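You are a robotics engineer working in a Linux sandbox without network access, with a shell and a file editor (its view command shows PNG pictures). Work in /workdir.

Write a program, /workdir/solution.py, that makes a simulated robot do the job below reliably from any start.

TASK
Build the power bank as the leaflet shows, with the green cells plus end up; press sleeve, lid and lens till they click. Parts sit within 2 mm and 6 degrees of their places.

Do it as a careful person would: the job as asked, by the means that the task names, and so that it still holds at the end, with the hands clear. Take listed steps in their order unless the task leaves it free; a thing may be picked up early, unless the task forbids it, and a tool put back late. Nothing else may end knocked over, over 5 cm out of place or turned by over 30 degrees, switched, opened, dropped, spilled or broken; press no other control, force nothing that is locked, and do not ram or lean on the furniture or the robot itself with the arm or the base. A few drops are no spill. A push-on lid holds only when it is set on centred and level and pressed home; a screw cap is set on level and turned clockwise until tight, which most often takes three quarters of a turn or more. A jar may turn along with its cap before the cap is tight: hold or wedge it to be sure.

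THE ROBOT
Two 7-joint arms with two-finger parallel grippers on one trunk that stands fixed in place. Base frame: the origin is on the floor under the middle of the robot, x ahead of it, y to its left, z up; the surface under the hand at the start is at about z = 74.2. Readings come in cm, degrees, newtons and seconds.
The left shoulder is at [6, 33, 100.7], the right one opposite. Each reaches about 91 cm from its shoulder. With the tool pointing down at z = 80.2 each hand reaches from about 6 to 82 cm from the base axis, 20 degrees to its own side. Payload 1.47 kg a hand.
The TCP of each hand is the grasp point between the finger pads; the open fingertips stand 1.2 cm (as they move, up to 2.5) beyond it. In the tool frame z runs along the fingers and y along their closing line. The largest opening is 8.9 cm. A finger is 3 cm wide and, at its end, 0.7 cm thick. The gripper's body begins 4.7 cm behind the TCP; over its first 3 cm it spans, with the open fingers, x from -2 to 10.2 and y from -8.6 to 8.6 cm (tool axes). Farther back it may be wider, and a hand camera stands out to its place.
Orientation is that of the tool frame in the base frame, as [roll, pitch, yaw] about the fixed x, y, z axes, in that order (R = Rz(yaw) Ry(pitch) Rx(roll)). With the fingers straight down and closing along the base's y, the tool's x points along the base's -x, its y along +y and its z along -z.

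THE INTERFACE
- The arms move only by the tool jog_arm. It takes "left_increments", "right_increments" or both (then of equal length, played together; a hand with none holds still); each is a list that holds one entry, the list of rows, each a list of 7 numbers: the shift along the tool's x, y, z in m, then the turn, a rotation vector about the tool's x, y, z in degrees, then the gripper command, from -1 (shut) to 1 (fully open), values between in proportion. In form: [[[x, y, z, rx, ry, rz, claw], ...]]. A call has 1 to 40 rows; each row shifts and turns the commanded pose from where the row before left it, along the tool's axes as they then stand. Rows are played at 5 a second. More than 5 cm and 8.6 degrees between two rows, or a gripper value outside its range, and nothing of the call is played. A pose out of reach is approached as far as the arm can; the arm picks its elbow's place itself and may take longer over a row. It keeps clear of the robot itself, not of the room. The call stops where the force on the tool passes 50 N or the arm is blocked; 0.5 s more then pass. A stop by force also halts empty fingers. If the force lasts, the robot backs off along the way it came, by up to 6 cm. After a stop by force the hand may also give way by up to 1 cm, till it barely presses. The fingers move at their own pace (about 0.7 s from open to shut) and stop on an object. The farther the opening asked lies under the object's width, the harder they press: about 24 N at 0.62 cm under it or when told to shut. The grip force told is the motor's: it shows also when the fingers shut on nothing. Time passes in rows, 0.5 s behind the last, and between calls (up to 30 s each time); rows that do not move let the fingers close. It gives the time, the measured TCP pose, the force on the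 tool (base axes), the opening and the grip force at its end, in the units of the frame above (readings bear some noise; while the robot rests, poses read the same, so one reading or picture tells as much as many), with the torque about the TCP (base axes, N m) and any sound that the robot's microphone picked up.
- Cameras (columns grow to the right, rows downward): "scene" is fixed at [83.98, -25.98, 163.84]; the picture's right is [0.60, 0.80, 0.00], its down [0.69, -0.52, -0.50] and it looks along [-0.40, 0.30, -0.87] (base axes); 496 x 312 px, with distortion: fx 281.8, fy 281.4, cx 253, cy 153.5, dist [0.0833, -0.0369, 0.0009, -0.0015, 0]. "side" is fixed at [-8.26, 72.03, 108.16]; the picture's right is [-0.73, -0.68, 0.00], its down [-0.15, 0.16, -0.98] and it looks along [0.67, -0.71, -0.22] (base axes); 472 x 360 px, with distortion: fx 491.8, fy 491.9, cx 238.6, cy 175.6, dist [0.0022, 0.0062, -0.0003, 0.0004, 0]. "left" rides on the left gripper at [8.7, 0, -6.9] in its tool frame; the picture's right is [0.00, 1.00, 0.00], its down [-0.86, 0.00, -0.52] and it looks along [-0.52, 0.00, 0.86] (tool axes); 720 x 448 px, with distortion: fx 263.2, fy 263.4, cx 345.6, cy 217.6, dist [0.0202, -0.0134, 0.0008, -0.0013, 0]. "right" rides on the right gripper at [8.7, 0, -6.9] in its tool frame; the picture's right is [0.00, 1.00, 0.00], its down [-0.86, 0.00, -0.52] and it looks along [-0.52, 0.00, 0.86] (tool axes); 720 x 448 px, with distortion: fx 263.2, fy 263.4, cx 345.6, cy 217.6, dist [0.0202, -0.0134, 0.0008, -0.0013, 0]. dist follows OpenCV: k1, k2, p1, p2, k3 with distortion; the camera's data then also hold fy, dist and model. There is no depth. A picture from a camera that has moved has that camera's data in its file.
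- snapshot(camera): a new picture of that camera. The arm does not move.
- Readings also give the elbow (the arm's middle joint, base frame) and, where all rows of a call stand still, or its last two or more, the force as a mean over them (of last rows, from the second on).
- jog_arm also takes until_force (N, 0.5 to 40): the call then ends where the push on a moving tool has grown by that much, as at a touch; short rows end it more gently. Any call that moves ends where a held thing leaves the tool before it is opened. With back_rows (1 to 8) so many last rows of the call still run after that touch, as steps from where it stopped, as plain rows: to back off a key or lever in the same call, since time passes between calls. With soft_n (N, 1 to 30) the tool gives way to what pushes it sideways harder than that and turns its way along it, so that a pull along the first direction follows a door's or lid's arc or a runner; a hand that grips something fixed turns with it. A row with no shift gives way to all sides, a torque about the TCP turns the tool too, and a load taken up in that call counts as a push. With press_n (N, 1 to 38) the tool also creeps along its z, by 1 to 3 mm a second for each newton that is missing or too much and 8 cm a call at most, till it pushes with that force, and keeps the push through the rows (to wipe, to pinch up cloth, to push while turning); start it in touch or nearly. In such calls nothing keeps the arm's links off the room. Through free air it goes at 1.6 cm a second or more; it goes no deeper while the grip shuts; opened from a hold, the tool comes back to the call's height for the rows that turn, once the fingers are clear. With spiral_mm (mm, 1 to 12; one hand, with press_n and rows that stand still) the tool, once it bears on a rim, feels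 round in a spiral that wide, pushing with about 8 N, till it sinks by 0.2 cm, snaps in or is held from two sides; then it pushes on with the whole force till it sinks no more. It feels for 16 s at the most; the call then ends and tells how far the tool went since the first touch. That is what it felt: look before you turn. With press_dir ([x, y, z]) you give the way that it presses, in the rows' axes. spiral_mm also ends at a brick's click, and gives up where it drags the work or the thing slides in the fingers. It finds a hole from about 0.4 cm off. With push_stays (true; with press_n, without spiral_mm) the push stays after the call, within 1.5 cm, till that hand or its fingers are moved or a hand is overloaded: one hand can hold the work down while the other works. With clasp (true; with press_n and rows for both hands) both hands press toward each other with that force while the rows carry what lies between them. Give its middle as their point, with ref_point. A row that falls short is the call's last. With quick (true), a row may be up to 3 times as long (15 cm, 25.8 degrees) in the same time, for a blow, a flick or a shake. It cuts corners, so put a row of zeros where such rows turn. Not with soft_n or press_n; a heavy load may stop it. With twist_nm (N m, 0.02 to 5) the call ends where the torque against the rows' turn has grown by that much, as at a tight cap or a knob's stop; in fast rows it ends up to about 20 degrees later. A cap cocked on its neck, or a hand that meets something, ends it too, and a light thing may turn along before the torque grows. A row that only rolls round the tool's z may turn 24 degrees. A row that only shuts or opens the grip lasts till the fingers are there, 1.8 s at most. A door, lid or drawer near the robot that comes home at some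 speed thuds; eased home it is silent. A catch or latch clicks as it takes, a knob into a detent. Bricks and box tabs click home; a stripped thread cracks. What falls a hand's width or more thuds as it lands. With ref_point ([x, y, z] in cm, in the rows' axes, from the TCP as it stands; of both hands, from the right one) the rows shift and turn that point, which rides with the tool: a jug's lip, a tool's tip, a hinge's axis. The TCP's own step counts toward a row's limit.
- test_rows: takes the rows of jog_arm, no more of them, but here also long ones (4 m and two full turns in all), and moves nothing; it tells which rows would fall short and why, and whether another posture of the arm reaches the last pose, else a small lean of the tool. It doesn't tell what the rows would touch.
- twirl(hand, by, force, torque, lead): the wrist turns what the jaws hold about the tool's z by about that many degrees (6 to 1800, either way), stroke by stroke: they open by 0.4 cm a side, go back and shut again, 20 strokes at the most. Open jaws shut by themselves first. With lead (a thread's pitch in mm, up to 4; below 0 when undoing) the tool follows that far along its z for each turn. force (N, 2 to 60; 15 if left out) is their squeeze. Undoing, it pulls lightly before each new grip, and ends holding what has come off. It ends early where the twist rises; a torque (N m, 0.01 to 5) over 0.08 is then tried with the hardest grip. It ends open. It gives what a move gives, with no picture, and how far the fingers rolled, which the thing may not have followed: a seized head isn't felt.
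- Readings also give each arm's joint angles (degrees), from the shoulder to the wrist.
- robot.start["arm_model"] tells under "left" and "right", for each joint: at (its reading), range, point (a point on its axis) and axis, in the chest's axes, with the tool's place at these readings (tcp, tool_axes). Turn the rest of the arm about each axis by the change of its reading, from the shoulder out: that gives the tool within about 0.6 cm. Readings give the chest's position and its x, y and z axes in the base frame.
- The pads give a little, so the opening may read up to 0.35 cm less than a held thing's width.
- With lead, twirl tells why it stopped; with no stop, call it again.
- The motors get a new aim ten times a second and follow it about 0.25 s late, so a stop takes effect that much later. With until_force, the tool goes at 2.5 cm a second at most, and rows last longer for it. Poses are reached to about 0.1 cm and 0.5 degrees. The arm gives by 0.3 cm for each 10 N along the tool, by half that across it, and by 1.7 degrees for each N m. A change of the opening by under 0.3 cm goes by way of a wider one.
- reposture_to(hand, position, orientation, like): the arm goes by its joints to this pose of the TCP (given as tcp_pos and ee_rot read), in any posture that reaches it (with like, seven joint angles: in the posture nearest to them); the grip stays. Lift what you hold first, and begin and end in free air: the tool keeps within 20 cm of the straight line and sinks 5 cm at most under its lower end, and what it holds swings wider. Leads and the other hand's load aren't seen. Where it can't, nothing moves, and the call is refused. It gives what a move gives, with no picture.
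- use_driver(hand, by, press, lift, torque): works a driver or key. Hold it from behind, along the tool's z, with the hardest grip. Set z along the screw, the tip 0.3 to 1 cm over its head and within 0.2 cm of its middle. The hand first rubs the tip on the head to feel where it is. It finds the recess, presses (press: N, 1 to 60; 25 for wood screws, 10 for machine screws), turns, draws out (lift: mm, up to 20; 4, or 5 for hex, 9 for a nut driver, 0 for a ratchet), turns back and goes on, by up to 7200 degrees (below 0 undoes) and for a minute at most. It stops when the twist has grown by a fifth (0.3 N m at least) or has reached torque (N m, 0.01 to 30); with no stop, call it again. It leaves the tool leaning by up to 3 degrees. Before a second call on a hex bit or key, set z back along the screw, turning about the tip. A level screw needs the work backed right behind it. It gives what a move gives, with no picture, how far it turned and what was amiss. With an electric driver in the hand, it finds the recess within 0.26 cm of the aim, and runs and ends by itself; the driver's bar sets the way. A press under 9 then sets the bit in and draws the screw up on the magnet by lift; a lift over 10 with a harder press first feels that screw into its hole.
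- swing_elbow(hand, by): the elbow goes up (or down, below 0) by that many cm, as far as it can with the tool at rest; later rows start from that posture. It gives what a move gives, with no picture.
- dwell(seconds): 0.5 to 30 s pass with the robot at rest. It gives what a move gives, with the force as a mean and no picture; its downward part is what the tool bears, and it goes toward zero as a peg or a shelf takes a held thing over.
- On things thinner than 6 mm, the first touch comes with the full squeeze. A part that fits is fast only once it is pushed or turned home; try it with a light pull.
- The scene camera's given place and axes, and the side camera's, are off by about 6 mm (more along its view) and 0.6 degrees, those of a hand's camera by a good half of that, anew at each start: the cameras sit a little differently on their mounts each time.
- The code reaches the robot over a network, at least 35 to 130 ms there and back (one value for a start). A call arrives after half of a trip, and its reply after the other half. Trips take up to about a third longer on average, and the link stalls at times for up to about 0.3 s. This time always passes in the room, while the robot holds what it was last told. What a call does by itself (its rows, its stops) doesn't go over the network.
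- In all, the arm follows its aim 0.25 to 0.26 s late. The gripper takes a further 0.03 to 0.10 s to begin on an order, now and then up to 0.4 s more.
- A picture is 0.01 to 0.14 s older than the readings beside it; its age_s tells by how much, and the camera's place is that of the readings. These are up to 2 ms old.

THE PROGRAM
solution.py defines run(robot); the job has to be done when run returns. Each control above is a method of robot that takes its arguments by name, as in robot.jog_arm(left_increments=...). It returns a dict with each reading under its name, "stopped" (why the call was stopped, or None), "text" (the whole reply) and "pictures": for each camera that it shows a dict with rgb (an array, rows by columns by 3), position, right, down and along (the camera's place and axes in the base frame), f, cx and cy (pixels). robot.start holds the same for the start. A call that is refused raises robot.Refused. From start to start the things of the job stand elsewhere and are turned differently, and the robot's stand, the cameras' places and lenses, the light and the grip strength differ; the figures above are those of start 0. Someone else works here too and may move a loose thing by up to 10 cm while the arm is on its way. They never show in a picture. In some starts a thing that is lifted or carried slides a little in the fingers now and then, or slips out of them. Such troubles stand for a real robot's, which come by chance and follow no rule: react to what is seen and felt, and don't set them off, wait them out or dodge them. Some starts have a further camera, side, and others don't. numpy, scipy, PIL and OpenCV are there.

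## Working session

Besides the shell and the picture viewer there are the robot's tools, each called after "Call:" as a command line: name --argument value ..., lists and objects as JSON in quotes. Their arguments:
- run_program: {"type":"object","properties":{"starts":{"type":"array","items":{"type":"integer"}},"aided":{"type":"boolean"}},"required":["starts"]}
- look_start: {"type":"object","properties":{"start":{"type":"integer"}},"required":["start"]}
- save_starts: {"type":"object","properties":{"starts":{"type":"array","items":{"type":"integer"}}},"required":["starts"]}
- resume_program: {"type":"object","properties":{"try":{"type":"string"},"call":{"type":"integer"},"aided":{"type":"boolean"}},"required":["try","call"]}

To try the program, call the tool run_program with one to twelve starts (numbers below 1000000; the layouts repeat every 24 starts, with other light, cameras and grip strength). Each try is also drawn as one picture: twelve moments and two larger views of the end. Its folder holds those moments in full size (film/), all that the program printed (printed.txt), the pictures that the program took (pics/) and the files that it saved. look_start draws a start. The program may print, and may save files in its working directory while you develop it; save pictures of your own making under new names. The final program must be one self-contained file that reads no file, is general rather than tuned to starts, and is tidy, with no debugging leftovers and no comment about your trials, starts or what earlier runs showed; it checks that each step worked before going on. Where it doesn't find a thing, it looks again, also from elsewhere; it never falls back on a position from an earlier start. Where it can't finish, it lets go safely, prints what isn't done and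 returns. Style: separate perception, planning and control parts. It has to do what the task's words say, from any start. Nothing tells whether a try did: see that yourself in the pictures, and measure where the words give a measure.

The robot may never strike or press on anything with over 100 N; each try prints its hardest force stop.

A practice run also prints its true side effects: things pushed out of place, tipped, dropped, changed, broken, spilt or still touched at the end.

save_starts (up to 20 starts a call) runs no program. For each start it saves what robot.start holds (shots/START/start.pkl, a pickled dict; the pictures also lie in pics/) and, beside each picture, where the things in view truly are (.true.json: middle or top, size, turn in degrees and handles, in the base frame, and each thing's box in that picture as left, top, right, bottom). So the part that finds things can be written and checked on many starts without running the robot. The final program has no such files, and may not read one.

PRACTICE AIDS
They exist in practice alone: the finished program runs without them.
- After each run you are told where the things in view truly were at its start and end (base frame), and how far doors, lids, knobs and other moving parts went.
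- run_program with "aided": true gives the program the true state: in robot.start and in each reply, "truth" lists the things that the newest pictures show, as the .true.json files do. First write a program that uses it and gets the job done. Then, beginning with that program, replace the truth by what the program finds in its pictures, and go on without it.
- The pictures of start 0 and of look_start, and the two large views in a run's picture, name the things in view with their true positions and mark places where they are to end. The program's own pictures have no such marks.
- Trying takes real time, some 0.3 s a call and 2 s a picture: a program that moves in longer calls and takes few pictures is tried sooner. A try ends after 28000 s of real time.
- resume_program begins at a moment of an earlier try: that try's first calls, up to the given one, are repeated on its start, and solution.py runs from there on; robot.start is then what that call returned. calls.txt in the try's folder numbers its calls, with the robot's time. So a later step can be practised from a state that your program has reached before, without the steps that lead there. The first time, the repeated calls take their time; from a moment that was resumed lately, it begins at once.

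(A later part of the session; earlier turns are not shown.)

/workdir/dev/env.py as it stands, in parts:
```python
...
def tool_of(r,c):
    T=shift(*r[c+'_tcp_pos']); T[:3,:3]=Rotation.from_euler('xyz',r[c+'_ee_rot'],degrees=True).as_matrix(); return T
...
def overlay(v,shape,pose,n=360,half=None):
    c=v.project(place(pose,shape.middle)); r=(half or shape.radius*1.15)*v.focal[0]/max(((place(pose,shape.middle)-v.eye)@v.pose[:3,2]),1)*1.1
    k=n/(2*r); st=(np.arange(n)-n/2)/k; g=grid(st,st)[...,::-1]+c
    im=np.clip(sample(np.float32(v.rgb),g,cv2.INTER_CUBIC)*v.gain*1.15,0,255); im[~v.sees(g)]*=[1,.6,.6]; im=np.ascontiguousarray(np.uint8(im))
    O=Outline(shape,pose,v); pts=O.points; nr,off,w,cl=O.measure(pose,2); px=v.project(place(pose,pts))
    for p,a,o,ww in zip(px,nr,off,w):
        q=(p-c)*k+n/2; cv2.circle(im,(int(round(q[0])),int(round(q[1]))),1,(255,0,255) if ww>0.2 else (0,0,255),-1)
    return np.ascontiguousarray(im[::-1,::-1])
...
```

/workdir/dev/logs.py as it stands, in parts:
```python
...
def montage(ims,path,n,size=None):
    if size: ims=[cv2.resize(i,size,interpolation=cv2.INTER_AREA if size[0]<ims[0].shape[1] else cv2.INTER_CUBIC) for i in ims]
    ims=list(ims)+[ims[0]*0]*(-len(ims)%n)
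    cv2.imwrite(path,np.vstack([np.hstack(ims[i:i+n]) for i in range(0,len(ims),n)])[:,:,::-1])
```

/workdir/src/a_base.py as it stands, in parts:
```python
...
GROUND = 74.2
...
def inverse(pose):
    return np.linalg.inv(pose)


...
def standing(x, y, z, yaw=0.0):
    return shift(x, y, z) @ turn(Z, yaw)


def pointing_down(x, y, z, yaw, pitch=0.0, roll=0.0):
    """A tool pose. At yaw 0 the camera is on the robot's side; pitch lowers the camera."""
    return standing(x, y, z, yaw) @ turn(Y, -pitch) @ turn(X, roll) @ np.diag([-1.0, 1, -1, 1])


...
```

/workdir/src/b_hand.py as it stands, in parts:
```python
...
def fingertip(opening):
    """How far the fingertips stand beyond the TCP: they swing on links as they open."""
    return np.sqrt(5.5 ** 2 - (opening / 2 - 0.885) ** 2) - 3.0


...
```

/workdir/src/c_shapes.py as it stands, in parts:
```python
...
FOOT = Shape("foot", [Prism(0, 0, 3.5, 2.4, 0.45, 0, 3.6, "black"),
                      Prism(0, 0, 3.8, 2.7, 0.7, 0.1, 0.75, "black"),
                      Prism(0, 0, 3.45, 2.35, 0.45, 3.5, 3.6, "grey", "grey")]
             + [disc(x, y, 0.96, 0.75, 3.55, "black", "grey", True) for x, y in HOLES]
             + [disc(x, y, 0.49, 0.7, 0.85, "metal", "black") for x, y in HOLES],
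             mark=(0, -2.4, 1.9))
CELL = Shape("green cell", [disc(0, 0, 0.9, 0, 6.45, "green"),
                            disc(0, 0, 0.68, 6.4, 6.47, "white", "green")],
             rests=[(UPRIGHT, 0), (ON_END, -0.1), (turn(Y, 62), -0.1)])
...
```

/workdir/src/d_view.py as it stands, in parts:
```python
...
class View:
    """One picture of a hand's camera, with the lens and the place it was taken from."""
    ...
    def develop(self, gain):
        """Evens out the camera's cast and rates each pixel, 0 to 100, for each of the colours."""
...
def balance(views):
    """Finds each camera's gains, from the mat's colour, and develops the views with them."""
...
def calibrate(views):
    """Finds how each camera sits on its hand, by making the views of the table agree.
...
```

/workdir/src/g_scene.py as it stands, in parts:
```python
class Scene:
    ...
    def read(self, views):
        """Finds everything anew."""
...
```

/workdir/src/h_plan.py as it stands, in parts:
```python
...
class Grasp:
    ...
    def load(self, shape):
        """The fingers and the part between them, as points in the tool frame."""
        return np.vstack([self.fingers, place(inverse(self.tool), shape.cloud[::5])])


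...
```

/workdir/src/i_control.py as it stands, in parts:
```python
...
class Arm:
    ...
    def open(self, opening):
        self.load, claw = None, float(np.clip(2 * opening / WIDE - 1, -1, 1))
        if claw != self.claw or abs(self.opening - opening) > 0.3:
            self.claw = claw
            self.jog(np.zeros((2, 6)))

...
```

Call:
resume_program --try "015_start0" --call 66 --aided true

```text
start 0: the program ran to its end; ended at 881 s after 481 calls; force stops 0; side effects: none; picture: runs/016_start0/film.png
truly, at the start (base frame, cm): power bank foot middle [38.9, 12.3, 76.0], turned 82.0 degrees; green cell middle [60.4, 30.2, 77.4], turned -48.0 degrees; green cell middle [38.8, 28.2, 77.4], turned 45.0 degrees; green cell middle [40.8, -4.2, 77.4], turned -129.0 degrees; green cell middle [58.9, 26.4, 77.4], turned 90.0 degrees; green cell middle [66.0, 18.5, 77.4], turned -149.0 degrees; green cell middle [56.7, -14.2, 77.4], turned -176.0 degrees; yellow contact cap middle [61.3, 9.6, 74.9], turned 73.0 degrees; green charger board middle [53.4, -21.6, 74.8], turned -118.0 degrees; blue sleeve middle [37.0, -12.4, 78.0], turned -7.0 degrees; white top lid middle [65.4, -19.3, 74.7], turned -100.0 degrees; orange torch lens middle [51.3, -4.2, 74.9], turned -53.0 degrees; rusty cell middle [49.1, 18.1, 77.9], turned -90.0 degrees; rusty cell middle [53.9, 22.9, 77.9], turned -90.0 degrees; cell rack middle [51.5, 20.5, 75.3], turned -90.0 degrees; cross screwdriver middle [49.5, 40.0, 75.5], turned 0.0 degrees
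truly, at the end (base frame, cm): power bank foot middle [38.6, 5.8, 76.0], turned -91.0 degrees; green cell middle [37.5, 3.6, 78.2], turned 105.0 degrees; green cell middle [39.6, 5.8, 78.2], turned -165.0 degrees; green cell middle [39.7, 8.0, 78.2], turned 16.0 degrees; green cell middle [37.5, 8.0, 78.2], turned -141.0 degrees; green cell middle [37.5, 5.8, 78.2], turned -14.0 degrees; green cell middle [39.7, 3.6, 78.2], turned -11.0 degrees; yellow contact cap middle [38.6, 5.8, 81.4], turned -91.0 degrees; green charger board middle [38.6, 5.8, 82.4], turned -90.0 degrees; blue sleeve middle [38.6, 5.8, 78.9], turned -91.0 degrees; white top lid middle [38.6, 5.8, 82.9], turned -91.0 degrees; orange torch lens middle [39.4, 5.8, 83.6], turned 106.0 degrees; parts stand middle [43.5, -25.0, 74.8], turned -90.0 degrees; cross screwdriver middle [49.5, 40.0, 75.5], turned 0.0 degrees; blue face plate middle [49.5, 52.0, 74.6], turned 0.0 degrees; rusty cell middle [53.9, 22.9, 77.9], turned -90.0 degrees
Trouble: the sleeve does not go into its place.
The power bank is built.
```

```bash
cd /workdir; cut -c1-140 runs/016_start0/trace.txt | sed 's/  */ /g' | awk 'NR<48 || /cap|board|sleeve|lid|lens|ENTER|TROUBLE|READ|END/ || f{print} /MOVE cap/{f=1}'
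```

```text
#42 READ 20 missing [] built 0 doubt [] oard0.84 foot0.92 eeve0.93 cap0.93 lid0.95 lens0.90 cell0.91 cell0.88 cell0.84 cell0.84 cell0.83 cel
#42 MOVE foot left (34.3,19.3,78.4 y83 t0) ~ (38.7,5.7,78.4 y-90 t0) c0.0 o6.1 cpu34 wall112
#45 remeasure q0.87 d [ 0.01 -0.03 -0. ] err[-0.01 0.03 -0.03] y-0.6 t0.2/0
#46 sink 6.23 went 6.19 lat [ 0.01 -0.06] F [1. 0. 0.1] 
#47 remeasure q0.83 d [-0.03 0.02 -0. ] err[-0.04 0.05 -0.04] y-0.8 t0.4/0
#48 align miss [-0.02 0. ] ang 0.30
#49 sink 2.72 went 2.80 lat [ 0.02 -0.01] F [0.2 0.4 0.3] 
#50 shut 4.79
#53 inhand q0.95 d [-0.06 0.03 0.04] [ 0.22 -0.18 0.03] err[-0.01 -0.06 -0.03] y-0.2 t0.4/0
#55 sink 9.98 went 10.01 lat [0.04 0.14] F [ 0.1 -0.3 -0.5] 
#56 sink 1.60 went 0.77 lat [ 0.02 -0.02] F [-0.5 -0.9 0.1] STOP 
#59 remeasure q0.96 d [-0.02 0.09 -0.02] err[ 0.05 0.05 -0.04] y0.3 t0.4/0
#59 MOVE green cell left (40.7,-4.1,81.9 y-149 t0) > (39.9,8.1,84.2 y0 t0) c0.6 o3.1 cpu36 wall140
#63 remeasure q0.72 d [ 0.03 -0.04 -0. ] err[-0.03 0.04 0.01] y0.0 t0.1/0
#64 sink 3.41 went 3.42 lat [-0.03 0.1 ] F [-0.5 0.9 -0.3] 
#65 remeasure q0.82 d [-0.01 -0.01 -0.01] err[-0.04 0.03 0. ] y0.0 t0.3/0
#69 align miss [ 0.01 -0.1 ] ang 0.31
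#70 sink 2.14 went 2.05 lat [-0.06 -0.05] F [ 0.1 0.7 -0.3] 
#71 shut 1.8
#74 inhand q0.58 d [-0.27 0.02 0.18] [-0. 0.02 -0.01] err[ 0.3 0.01 -0.3 ] y0.0 t0.5/1
#74 follow foot q0.78 d [-0.03 0.04 0.01] -0.0 err[ 0.02 0.09 -0.02] y0.3 t0.9/0
#77 inhand q0.60 d [ 0.12 0.05 -0.01] [-0.23 0.51 0. ] err[ 0.19 0.05 -0.26] y0.0 t0.5/0
#77 follow foot q0.79 d [-0. -0.01 0.01] -0.0 err[ 0.02 0.07 -0.01] y0.3 t1.1/0
#79 align miss [0.03 0.01] ang 0.12
#80 sink 0.58 went 0.54 lat [ 0. -0.02] F [-0.1 0. -0.8] 
#84 align miss [-0.03 -0.07] ang 0.12
#85 sink 1.61 went 1.48 lat [ 0.03 -0.05] F [ 0.2 0.2 -0.4] 
#85 ENTER True h 1.73
#88 follow green cell q0.95 d [ 0.03 -0.15 -0. ] 0.3 err[ 0.08 -0.01 -0.05] y0.0 t1.1/0
#88 MOVE green cell left (38.8,28.2,81.9 y-160 t0) > (39.7,6.0,84.2 y0 t1) c0.0 o3.1 cpu37 wall162
#90 remeasure q0.81 d [-0.03 -0.03 -0. ] err[-0.02 -0.05 -0. ] y0.0 t0.1/0
#91 sink 3.38 went 3.35 lat [0.03 0.02] F [ 0.2 -0.4 -1. ] 
#92 remeasure q0.78 d [-0.01 -0.01 -0.01] err[-0.02 -0.06 -0.02] y0.0 t0.2/0
#96 align miss [0. 0.03] ang 0.25
#97 sink 2.30 went 2.33 lat [-0.02 -0.08] F [ 0.3 -0.7 0.2] 
#98 shut 1.81
#101 inhand q0.56 d [-0.08 -0.04 -0. ] [ 0.38 -0.01 0.01] err[ 0.15 0.02 -0.06] y0.0 t1.5/2
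#101 follow foot q0.76 d [-0.04 0. 0.01] 1.0 err[-0.02 0.07 -0.01] y0.3 t1.3/0
#104 inhand q0.58 d [ 0.01 -0.01 0. ] [0.19 0.01 0.01] err[ 0.06 0.02 -0.05] y0.0 t1.7/2
#104 follow foot q0.75 d [ 0. -0.01 0.01] -0.1 err[-0.02 0.07 0. ] y0.1 t1.4/0
#105 align miss [-0.05 0.01] ang 0.43
#106 sink 4.14 went 4.18 lat [-0.12 0.02] F [ 0.1 -0.1 0. ] 
#110 align miss [-0.08 -0.01] ang 0.29
#111 sink 1.57 went 1.58 lat [-0.04 0. ] F [-0.2 0.5 0.1] 
#111 ENTER True h 1.59
#114 follow green cell q0.97 d [ 0.06 -0.04 -0. ] -0.9 err[0.13 0.07 0.01] y0.0 t1.3/0
#114 MOVE green cell right (56.6,-14.2,81.9 y-157 t0) > (39.6,3.8,84.3 y1 t1) c0.6 o3.1 cpu39 wall182
#135 ENTER True h 1.49
#159 ENTER True h 1.46
#179 ENTER True h 1.60
#202 ENTER False h 2.32
#212 ENTER True h 1.66
#215 MOVE cap left (61.3,9.6,76.6 y73 t0) > (38.4,5.8,83.1 y-89 t2) c0.2 o6.1 cpu45 wall278
#218 remeasure q0.97 d [ 0.01 0.03 -0. ] err[-0.03 0.02 -0.03] y-0.2 t0.2/0
#220 sink 8.45 went 8.45 lat [-0.01 0.01] F [ 0.3 -0.1 -0.2] 
#221 remeasure q0.99 d [0. 0. 0.01] err[-0.03 0.02 -0.02] y-0.2 t0.2/0
#222 align miss [-0. -0.] ang 0.25
#223 sink 2.20 went 2.21 lat [ 0.05 -0.03] F [ 0.4 -0.1 -0.7] 
#224 shut 4.83
#227 inhand q0.99 d [ 0.02 0.05 -0.02] [ 0.03 -0.58 0.01] err[ 0.06 -0.01 0.05] y0.1 t1.8/2
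#227 follow cells q0.81 d [ 0.2 -0.04 -0.01] -1.4 
#230 inhand q0.98 d [ 0.02 -0.02 0. ] [-0.11 -0.02 0.01] err[ 0.07 -0.02 -0.03] y-0.3 t2.2/3
#230 follow cells q0.79 d [-0.02 -0. -0.01] 0.1 
#231 align miss [-0.01 0.02] ang 0.37
#232 sink 0.55 went 0.49 lat [-0.05 0.03] F [-0.1 1. 0.5] 
#233 align miss [0.03 0. ] ang 0.36
#234 sink 1.57 went 1.09 lat [ 0.04 -0.04] F [ 0. -0.2 0.2] STOP 
#234 ENTER True h 0.08
#237 follow cap q0.95 d [-0.03 0.03 0.03] 0.1 err[ 0.08 -0.03 -0.04] y-0.2 t1.0/0
#237 MOVE board right (52.4,-21.1,77.4 y-118 t0) > (37.6,5.8,85.0 y-90 t1) c0.9 o1.6 cpu46 wall300
#241 remeasure q0.90 d [ 0.03 -0.05 -0.01] err[-0.07 -0.02 0.01] y0.1 t0.1/0
#242 sink 8.62 went 8.66 lat [ 0.09 -0.03] F [ 0.3 -0.4 0.4] 
#243 remeasure q0.83 d [ 0.01 -0.01 -0.01] err[-0.06 -0.02 0. ] y0.1 t0.2/0
#246 align miss [-0. -0.05] ang 0.17
#247 sink 1.56 went 1.42 lat [ 0.08 -0.11] F [-3.8 -4.9 13.4] 
#248 shut 0.67
#251 inhand q0.77 d [ 0.06 -0.03 0.02] [ 0.13 -0.15 0.19] err[-0.05 -0.06 -0.11] y-0.5 t0.9/1
#251 follow cap q0.98 d [-0.03 0.01 -0.02] -0.1 err[ 0.05 -0.01 -0.05] y-0.3 t0.8/0
#254 inhand q0.73 d [-0.01 -0.02 0. ] [ 0.08 -0.03 -0.02] err[-0.03 -0.08 -0.11] y0.0 t0.8/1
#254 follow cap q0.96 d [-0. -0. -0.01] 0.1 err[ 0.05 -0.01 -0.06] y-0.2 t0.7/0
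#258 align miss [-0.04 0.06] ang 0.32
#259 sink 0.55 went 0.53 lat [0.01 0.03] F [ 0. -0.3 0.2] 
#263 align miss [ 0.03 -0.04] ang 0.32
#264 sink 1.04 went 0.63 lat [ 0.02 -0. ] F [-0.6 0.3 0.7] STOP 
#264 ENTER True h 0.01
#267 follow board q0.90 d [-0.01 -0. -0.01] 0.1 err[ 0.02 -0.08 0.01] y0.1 t0.5/0
#267 MOVE sleeve right (36.9,-12.3,81.2 y-7 t0) > (38.6,5.8,82.0 y-90 t1) c0.9 o6.8 cpu47 wall325
#270 remeasure q0.89 d [-0. 0. 0.02] err[-0.07 0.1 0.08] y-0.0 t0.1/0
#271 sink 3.12 went 3.12 lat [0.06 0.02] F [ 0. -0.5 -0.2] 
#272 remeasure q0.90 d [0. 0. 0.01] err[-0.07 0.1 0.09] y0.0 t0.2/0
#274 align miss [-0.01 0.05] ang 0.15
#275 sink 3.90 went 3.90 lat [0.06 0.01] F [-1.2 -0.1 0. ] 
#276 shut 5.41
#279 inhand q0.98 d [-0.05 -0.04 -0. ] [-0.1 0.05 -0.42] err[-0.01 -0.01 0.04] y0.4 t0.9/1
#279 follow cap q0.98 d [-0.06 0.07 0.01] -0.1 err[-0.02 0.05 -0.05] y-0.4 t0.7/0
#282 inhand q0.99 d [ 0. -0.02 0. ] [ 0. 0.01 -0.07] err[-0.04 0.06 0.01] y0.6 t0.4/0
#282 follow cap q0.96 d [0. 0. 0.] 0.0 err[-0.02 0.06 -0.04] y-0.4 t0.7/0
#282 align miss [-0.02 -0.03] ang 0.39
#283 sink 1.58 went 1.56 lat [ 0.02 -0.03] F [ 1.3 0. -1.2] 
#287 align miss [-0.03 -0.01] ang 0.39
#288 sink 7.87 went 4.70 lat [-0.06 -0.02] F [ 0. -1. 0.8] STOP 
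#288 ENTER False h 2.77
#292 inhand q0.99 d [ 0.02 -0. 0.02] [ 0.03 -0.06 0.07] err[-0.08 -0.01 0.08] y0.5 t0.8/1
#292 follow cap q0.97 d [0.04 0.03 0. ] -0.5 err[-0.07 -0.01 -0.04] y0.2 t0.7/0
#295 inhand q0.98 d [-0.01 0.03 -0.02] [-0.06 0.12 -0.09] err[-0.05 -0. 0.03] y0.1 t0.8/1
#295 follow cap q0.97 d [-0. -0. 0.01] 0.0 err[-0.07 -0.02 -0.04] y0.2 t0.7/0
#297 align miss [-0.03 0.02] ang 0.28
#298 sink 1.59 went 1.57 lat [-0. 0.01] F [ 0.4 -0.1 -0.3] 
#302 align miss [ 0.04 -0.05] ang 0.32
#303 sink 7.83 went 4.67 lat [-0.03 -0.03] F [ 0. -0.8 0. ] STOP 
#303 ENTER False h 2.76
#307 inhand q0.96 d [-0.01 0.01 -0.01] [ 0.13 -0.02 0.59] err[ 0.01 -0.02 0.01] y-0.1 t0.4/0
#307 follow cap q0.97 d [ 0.02 -0.02 0.01] -0.5 err[-0.06 -0.04 -0.03] y-0.3 t0.6/0
#310 inhand q0.99 d [-0.01 -0.03 0.04] [ 0.01 -0.05 -0.52] err[-0.06 0.02 -0.01] y0.4 t0.6/1
#310 follow cap q0.97 d [-0. 0. 0.] 0.0 err[-0.06 -0.03 -0.03] y-0.2 t0.6/0
#311 align miss [-0.01 -0.04] ang 0.32
#312 sink 1.48 went 1.48 lat [-0.01 -0.01] F [-0.1 0.3 -0.7] 
#312 align miss [-0. -0.03] ang 0.32
#313 sink 7.80 went 4.70 lat [-0.11 -0.03] F [-0.3 -0.5 0. ] STOP 
#313 ENTER False h 2.70
#315 TROUBLE the sleeve does not go into its place
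#317 sink 11.08 went 11.00 lat [ 0.08 -0.09] F [-0.4 0.2 -0.5] 
#318 sink 1.60 went 0.85 lat [0.01 0.03] F [0.1 0.2 0.8] STOP 
#363 READ 20 missing [] built 9 doubt [] eeve0.94 lid0.95 lens0.88
#363 MOVE sleeve right (53.7,-14.3,81.2 y-92 t0) > (38.6,5.9,82.0 y-91 t1) c0.9 o6.8 cpu67 wall448
#367 remeasure q0.99 d [-0.02 -0. 0. ] err[-0.03 0. 0.07] y0.2 t0.0/0
#368 sink 3.25 went 3.19 lat [ 0.01 -0.04] F [ 0.4 -0.3 0.6] 
#369 remeasure q0.99 d [-0.01 -0.01 -0.01] err[-0.03 -0.01 0.07] y0.2 t0.2/0
#369 align miss [-0.04 -0.01] ang 0.10
#370 sink 3.94 went 4.01 lat [-0.03 0.04] F [ 0. 0.3 -0.2] 
#371 shut 5.41
#374 inhand q0.98 d [-0.01 -0.03 -0.03] [-0.07 -0.07 0.14] err[-0.03 0.01 0.05] y-0.4 t1.0/1
#374 follow cap q0.98 d [ 0.02 0.01 -0.01] -0.2 err[-0.04 -0.04 -0. ] y-0.2 t0.7/0
#377 inhand q0.98 d [ 0.05 -0.03 0.02] [-0.02 0.02 -0.61] err[-0.01 0.07 0.07] y0.5 t0.6/1
#377 follow cap q0.96 d [-0. 0.01 -0.02] 0.0 err[-0.04 -0.03 -0.02] y-0.2 t0.7/0
#381 align miss [-0.01 0.07] ang 0.12
#382 sink 1.62 went 1.68 lat [0.05 0.03] F [ 0.1 0.5 -1.3] 
#386 align miss [ 0.02 -0.03] ang 0.15
#387 sink 7.73 went 4.57 lat [-0.07 -0.07] F [0.4 0. 0.1] STOP 
#387 ENTER False h 2.76
#391 inhand q0.98 d [-0.07 0.01 -0.02] [ 0.06 -0.06 0.62] err[-0.07 0.01 0.01] y0.2 t1.1/1
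#391 follow cap q0.98 d [-0.07 -0.1 -0.01] 0.6 err[-0.02 -0.03 -0.04] y-0.6 t0.7/0
#394 inhand q0.96 d [0.04 0.03 0.02] [-0.01 -0. 0.18] err[-0.05 -0.01 0.04] y-0.7 t0.5/0
#394 follow cap q0.95 d [-0. 0.01 -0.02] 0.0 err[-0.02 -0.02 -0.05] y-0.6 t0.7/0
#394 align miss [-0. -0.04] ang 0.19
#395 sink 1.61 went 1.69 lat [-0.06 0.04] F [-0.1 -0.2 -0.7] 
#399 align miss [0.02 0.04] ang 0.19
#400 sink 7.68 went 4.46 lat [-0.03 -0. ] F [ 0.3 -0.6 -0.3] STOP 
#400 ENTER False h 2.82
#404 inhand q0.98 d [-0.01 -0.01 0.01] [ 0.04 0.05 -0.05] err[-0.01 -0. 0.03] y-0.1 t0.9/1
#404 follow cap q0.99 d [-0.02 -0.01 -0.01] 0.4 err[-0.04 -0.03 -0.06] y-0.2 t0.6/0
#407 inhand q0.98 d [-0.01 -0.03 -0.02] [-0.08 -0.1 -0.65] err[-0.05 0.03 -0.02] y0.8 t0.5/0
#407 follow cap q0.97 d [-0. -0. -0.01] -0.0 err[-0.04 -0.03 -0.07] y-0.2 t0.6/0
#409 align miss [-0.04 -0. ] ang 0.37
#410 sink 1.62 went 1.49 lat [0.01 0.03] F [ 0.3 -0.2 -0.7] 
#414 align miss [-0.01 0.09] ang 0.29
#416 sink 7.86 went 7.28 lat [-0.06 0.04] F [-0.9 0.6 0.8] STOP 
#417 sink 0.98 went 0.11 lat [0.07 0.03] F [-0.2 -0.8 1.5] STOP click
#417 ENTER True h 0.07
#420 follow sleeve q0.85 d [-0.01 0. 0.05] -0.4 err[-0.08 0.03 -0.04] y0.2 t0.3/0
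#420 MOVE lid right (65.3,-19.3,76.7 y-100 t0) > (38.6,5.7,85.0 y-91 t0) c0.9 o6.8 cpu69 wall527
#423 remeasure q0.95 d [ 0.01 0.01 -0.01] err[-0.06 0.03 -0.03] y-0.5 t0.2/0
#426 sink 9.91 went 10.03 lat [-0.06 0.07] F [1.1 0.2 0.6] click
#427 remeasure q0.98 d [-0.01 -0.05 0.01] err[-0.07 -0.02 -0.02] y-0.4 t0.0/0
#428 align miss [-0.03 -0.03] ang 0.10
#429 sink 1.56 went 1.57 lat [ 0.05 -0.01] F [-0.9 0.4 -0.3] click
#430 shut 5.44
#433 inhand q0.77 d [ 0.03 -0.07 -0. ] [-0.04 -0.36 -0.04] err[-0.01 -0.02 -0.05] y0.3 t0.7/1
#433 follow sleeve q0.72 d [-0.05 0.05 0.02] -0.0 err[-0.13 0.08 -0.02] y0.2 t0.2/0
#436 inhand q0.81 d [0.01 0.04 0.01] [0.18 0.03 0.35] err[-0.05 -0.04 -0. ] y-0.2 t0.3/0
#436 follow sleeve q0.78 d [0. 0.02 0.01] -0.0 err[-0.13 0.1 -0.01] y0.2 t0.3/0
#440 align miss [-0.06 -0.04] ang 0.34
#441 sink 0.49 went 0.53 lat [-0.13 -0.01] F [-0.5 -0.2 0.3] click
#445 align miss [-0.04 0.02] ang 0.34
#446 sink 1.43 went 0.93 lat [-0.02 0.04] F [-0.6 -1.6 0.6] STOP 
#447 sink 0.90 went 0.20 lat [ 0.07 -0.01] F [-2.5 -5.7 17.5] click
#447 ENTER True h -0.10
#450 follow lid q0.95 d [ 0.01 -0.03 -0.01] 0.1 err[-0.02 -0.03 0.03] y-0.6 t0.2/0
#450 MOVE lens left (51.3,-4.2,77.4 y-160 t0) > (39.4,5.8,86.0 y-1 t0) c0.6 o3.7 cpu70 wall552
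#455 remeasure q0.88 d [ 0.05 -0.03 0. ] err[0.01 0.01 0.02] y0.0 t0.1/0
#456 sink 9.81 went 9.87 lat [-0.02 0.03] F [-0.7 -0.3 0.6] 
#457 remeasure q0.96 d [-0.02 -0. 0. ] err[-0.01 0. 0.02] y0.0 t0.1/0
#458 align miss [-0.01 0.02] ang 0.33
#459 sink 1.69 went 1.65 lat [0.06 0.04] F [-0.1 0.3 0.8] 
#460 shut 2.32
#463 inhand q0.75 d [-0.08 0.03 -0.01] [ 0.05 -0.16 -0. ] err[ 0.05 0.04 -0.06] y0.0 t0.2/0
#463 follow lid q0.97 d [ 0.04 0.09 -0.06] 0.0 err[ 0.02 0.06 -0.03] y-0.5 t0.3/0
#466 inhand q0.74 d [-0.02 -0.01 -0.01] [ 0.01 -0.08 -0. ] err[0.1 0.04 0.01] y0.0 t0.4/1
#466 follow lid q0.92 d [ 0.01 -0.02 0.02] 0.0 err[ 0.03 0.04 -0.01] y-0.5 t0.8/0
#470 align miss [0.02 0.06] ang 0.44
#471 sink 0.58 went 0.61 lat [0. 0.01] F [ 0.1 -0.3 0.2] 
#475 align miss [-0.04 -0.04] ang 0.44
#476 sink 1.33 went 0.89 lat [ 0.03 -0.07] F [-0.1 -0.1 -0.1] STOP click
#476 ENTER True h 0.05
#479 follow lens q0.98 d [-0.06 0.02 0. ] -0.0 err[ 0.03 0.02 -0.1 ] y0.0 t0.1/0
#481 END cpu72 wall577
```

View /workdir/runs/016_start0/film.png

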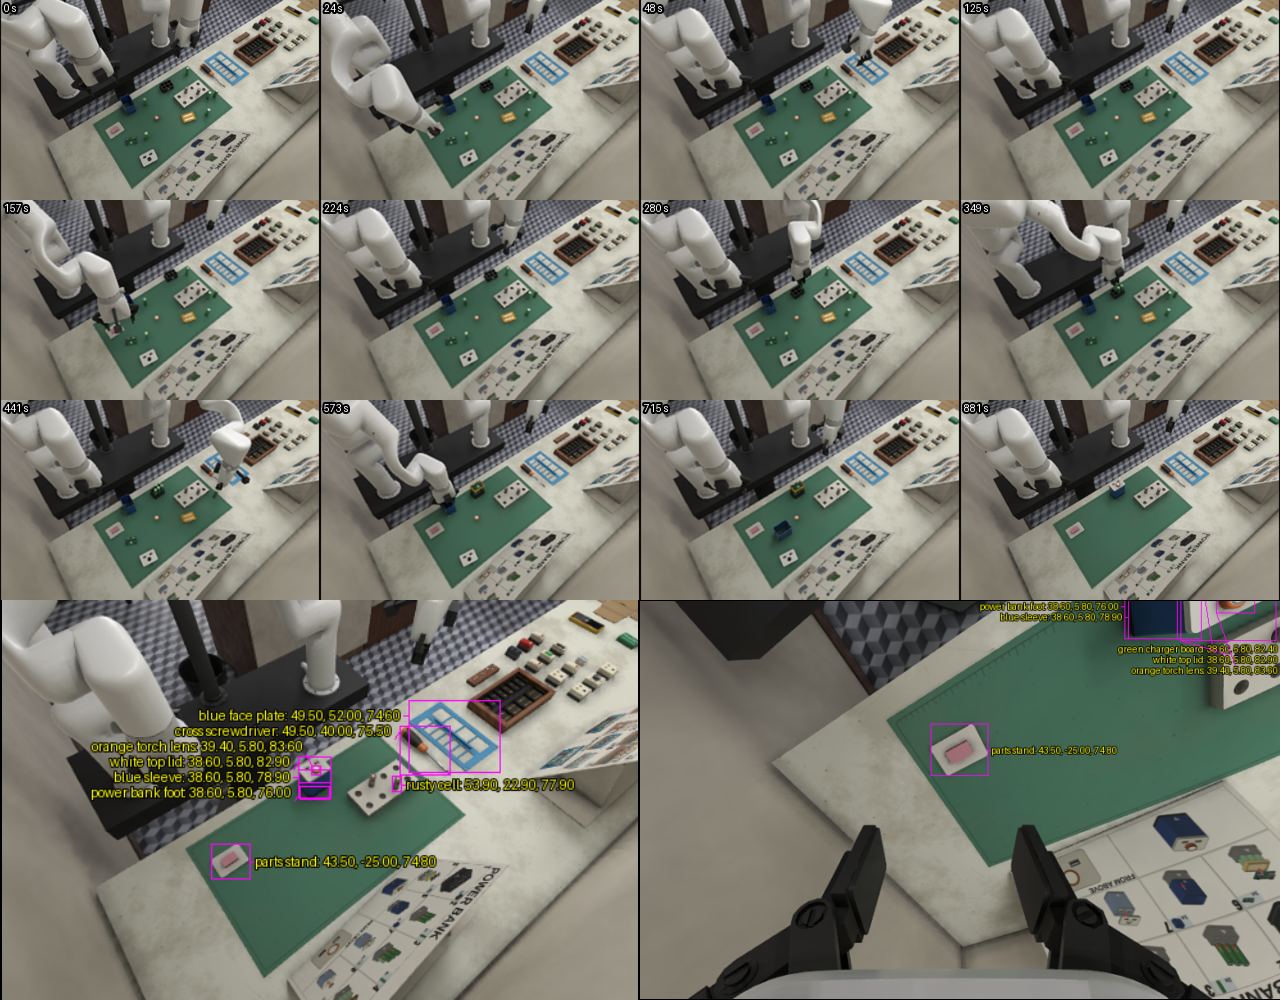

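```bash
cd /workdir; cat >> dev/env.py <<'E'
def runviews(run,want=None):
    """views by call number, with truth"""
    L=load(run,False); last=L[0][2]; raw={}
    for i,(n,k,r) in enumerate(L):
        if not isinstance(r,dict): continue
        if n=='snapshot': raw[i]=(k['camera'],r['pictures'][k['camera']],last,r.get('truth'))
        elif 'left_tcp_pos' in r: last=r
    def mk(i,m=(0,)*6):
        c,p,r,t=raw[i]; p=dict(p); p['rgb']=cv2.imdecode(p['rgb'],1); v=View(c,p,tool_of(r,c),r[c+'_gripper_width'],m); v.truth=t; return v
    import os
    if not os.path.exists(run+'/cal.pkl'):
        V=[mk(i) for i in list(raw)[:20]]; pickle.dump((balance(V),calibrate(V)),open(run+'/cal.pkl','wb'))
    g,m=pickle.load(open(run+'/cal.pkl','rb')); out={}
    for i in want or raw:
        out[i]=mk(i,m[raw[i][0]]); out[i].develop(g[raw[i][0]])
    return out
E
sed -i 's#for f in sorted(glob.glob(.src/\[a-z\]_\*.py.))#for f in sorted(glob.glob("src/[a-z]_*.py"))#' dev/env.py
grep -n -A14 '^#179 MOVE' runs/016_start0/trace.txt | cut -c1-130 | sed 's/  */ /g' | tail -9;  grep -A12 '^#202 *sink' runs/016_start0/trace.txt | cut -c1-130 | sed 's/  */ /g'
cat > dev/t_x.py <<'E'
exec(open('dev/env.py').read())
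V=runviews('runs/016_start0',[74,77,101,104,279,282]); ims=[]
H=inverse(pointing_down(0,0,5.2+fingertip(1.8),0))
for i in (74,77,101,104): ims.append(overlay(V[i],CELL,V[i].tool@H,400,half=4))
for i in (279,282): ims.append(overlay(V[i],FOOT,standing(38.6,5.8,GROUND,-91),400,half=7))
montage(ims,'dev/x.png',3)
E
python dev/t_x.py
```

```text
#202 sink 1.64 went 0.92 lat [ 0.08 -0.02] F [-0.9 0.6 -0.1] STOP 
#202 ENTER False h 2.32
#206 inhand q0.71 d [-0.36 0.01 -0.44] [-0.09 4.46 0.06] err[0.62 0.01 0.08] y0.0 t2.8/9
#206 follow foot q0.68 d [0. 0.03 0. ] 0.1 err[-0.04 0.07 -0.01] y0.4 t2.0/0
#209 inhand q0.54 d [-0.24 -0.03 0.38] [ 0.06 -6.71 -0.03] err[ 0.53 0.05 -0.3 ] y0.0 t8.9/14
#209 follow foot q0.74 d [ 0.01 -0.03 0.01] -0.2 err[-0.03 0.04 -0.01] y0.3 t1.9/0
#210 align miss [-0.03 0.01] ang 0.28
#211 sink 3.74 went 3.84 lat [-0.05 0.01] F [-0.3 -0.2 -1.4] 
#211 align miss [ 0.02 -0. ] ang 0.19
#212 sink 1.50 went 1.45 lat [ 0.05 -0.05] F [ 1. -1. -0.8] 
#212 ENTER True h 1.66
#215 follow green cell q0.82 d [0.16 0.06 0. ] 0.5 err[ 0.14 0.03 -0.06] y0.0 t1.8/0
#215 MOVE cap left (61.3,9.6,76.6 y73 t0) > (38.4,5.8,83.1 y-89 t2) c0.2 o6.1 cpu45 wall278
```

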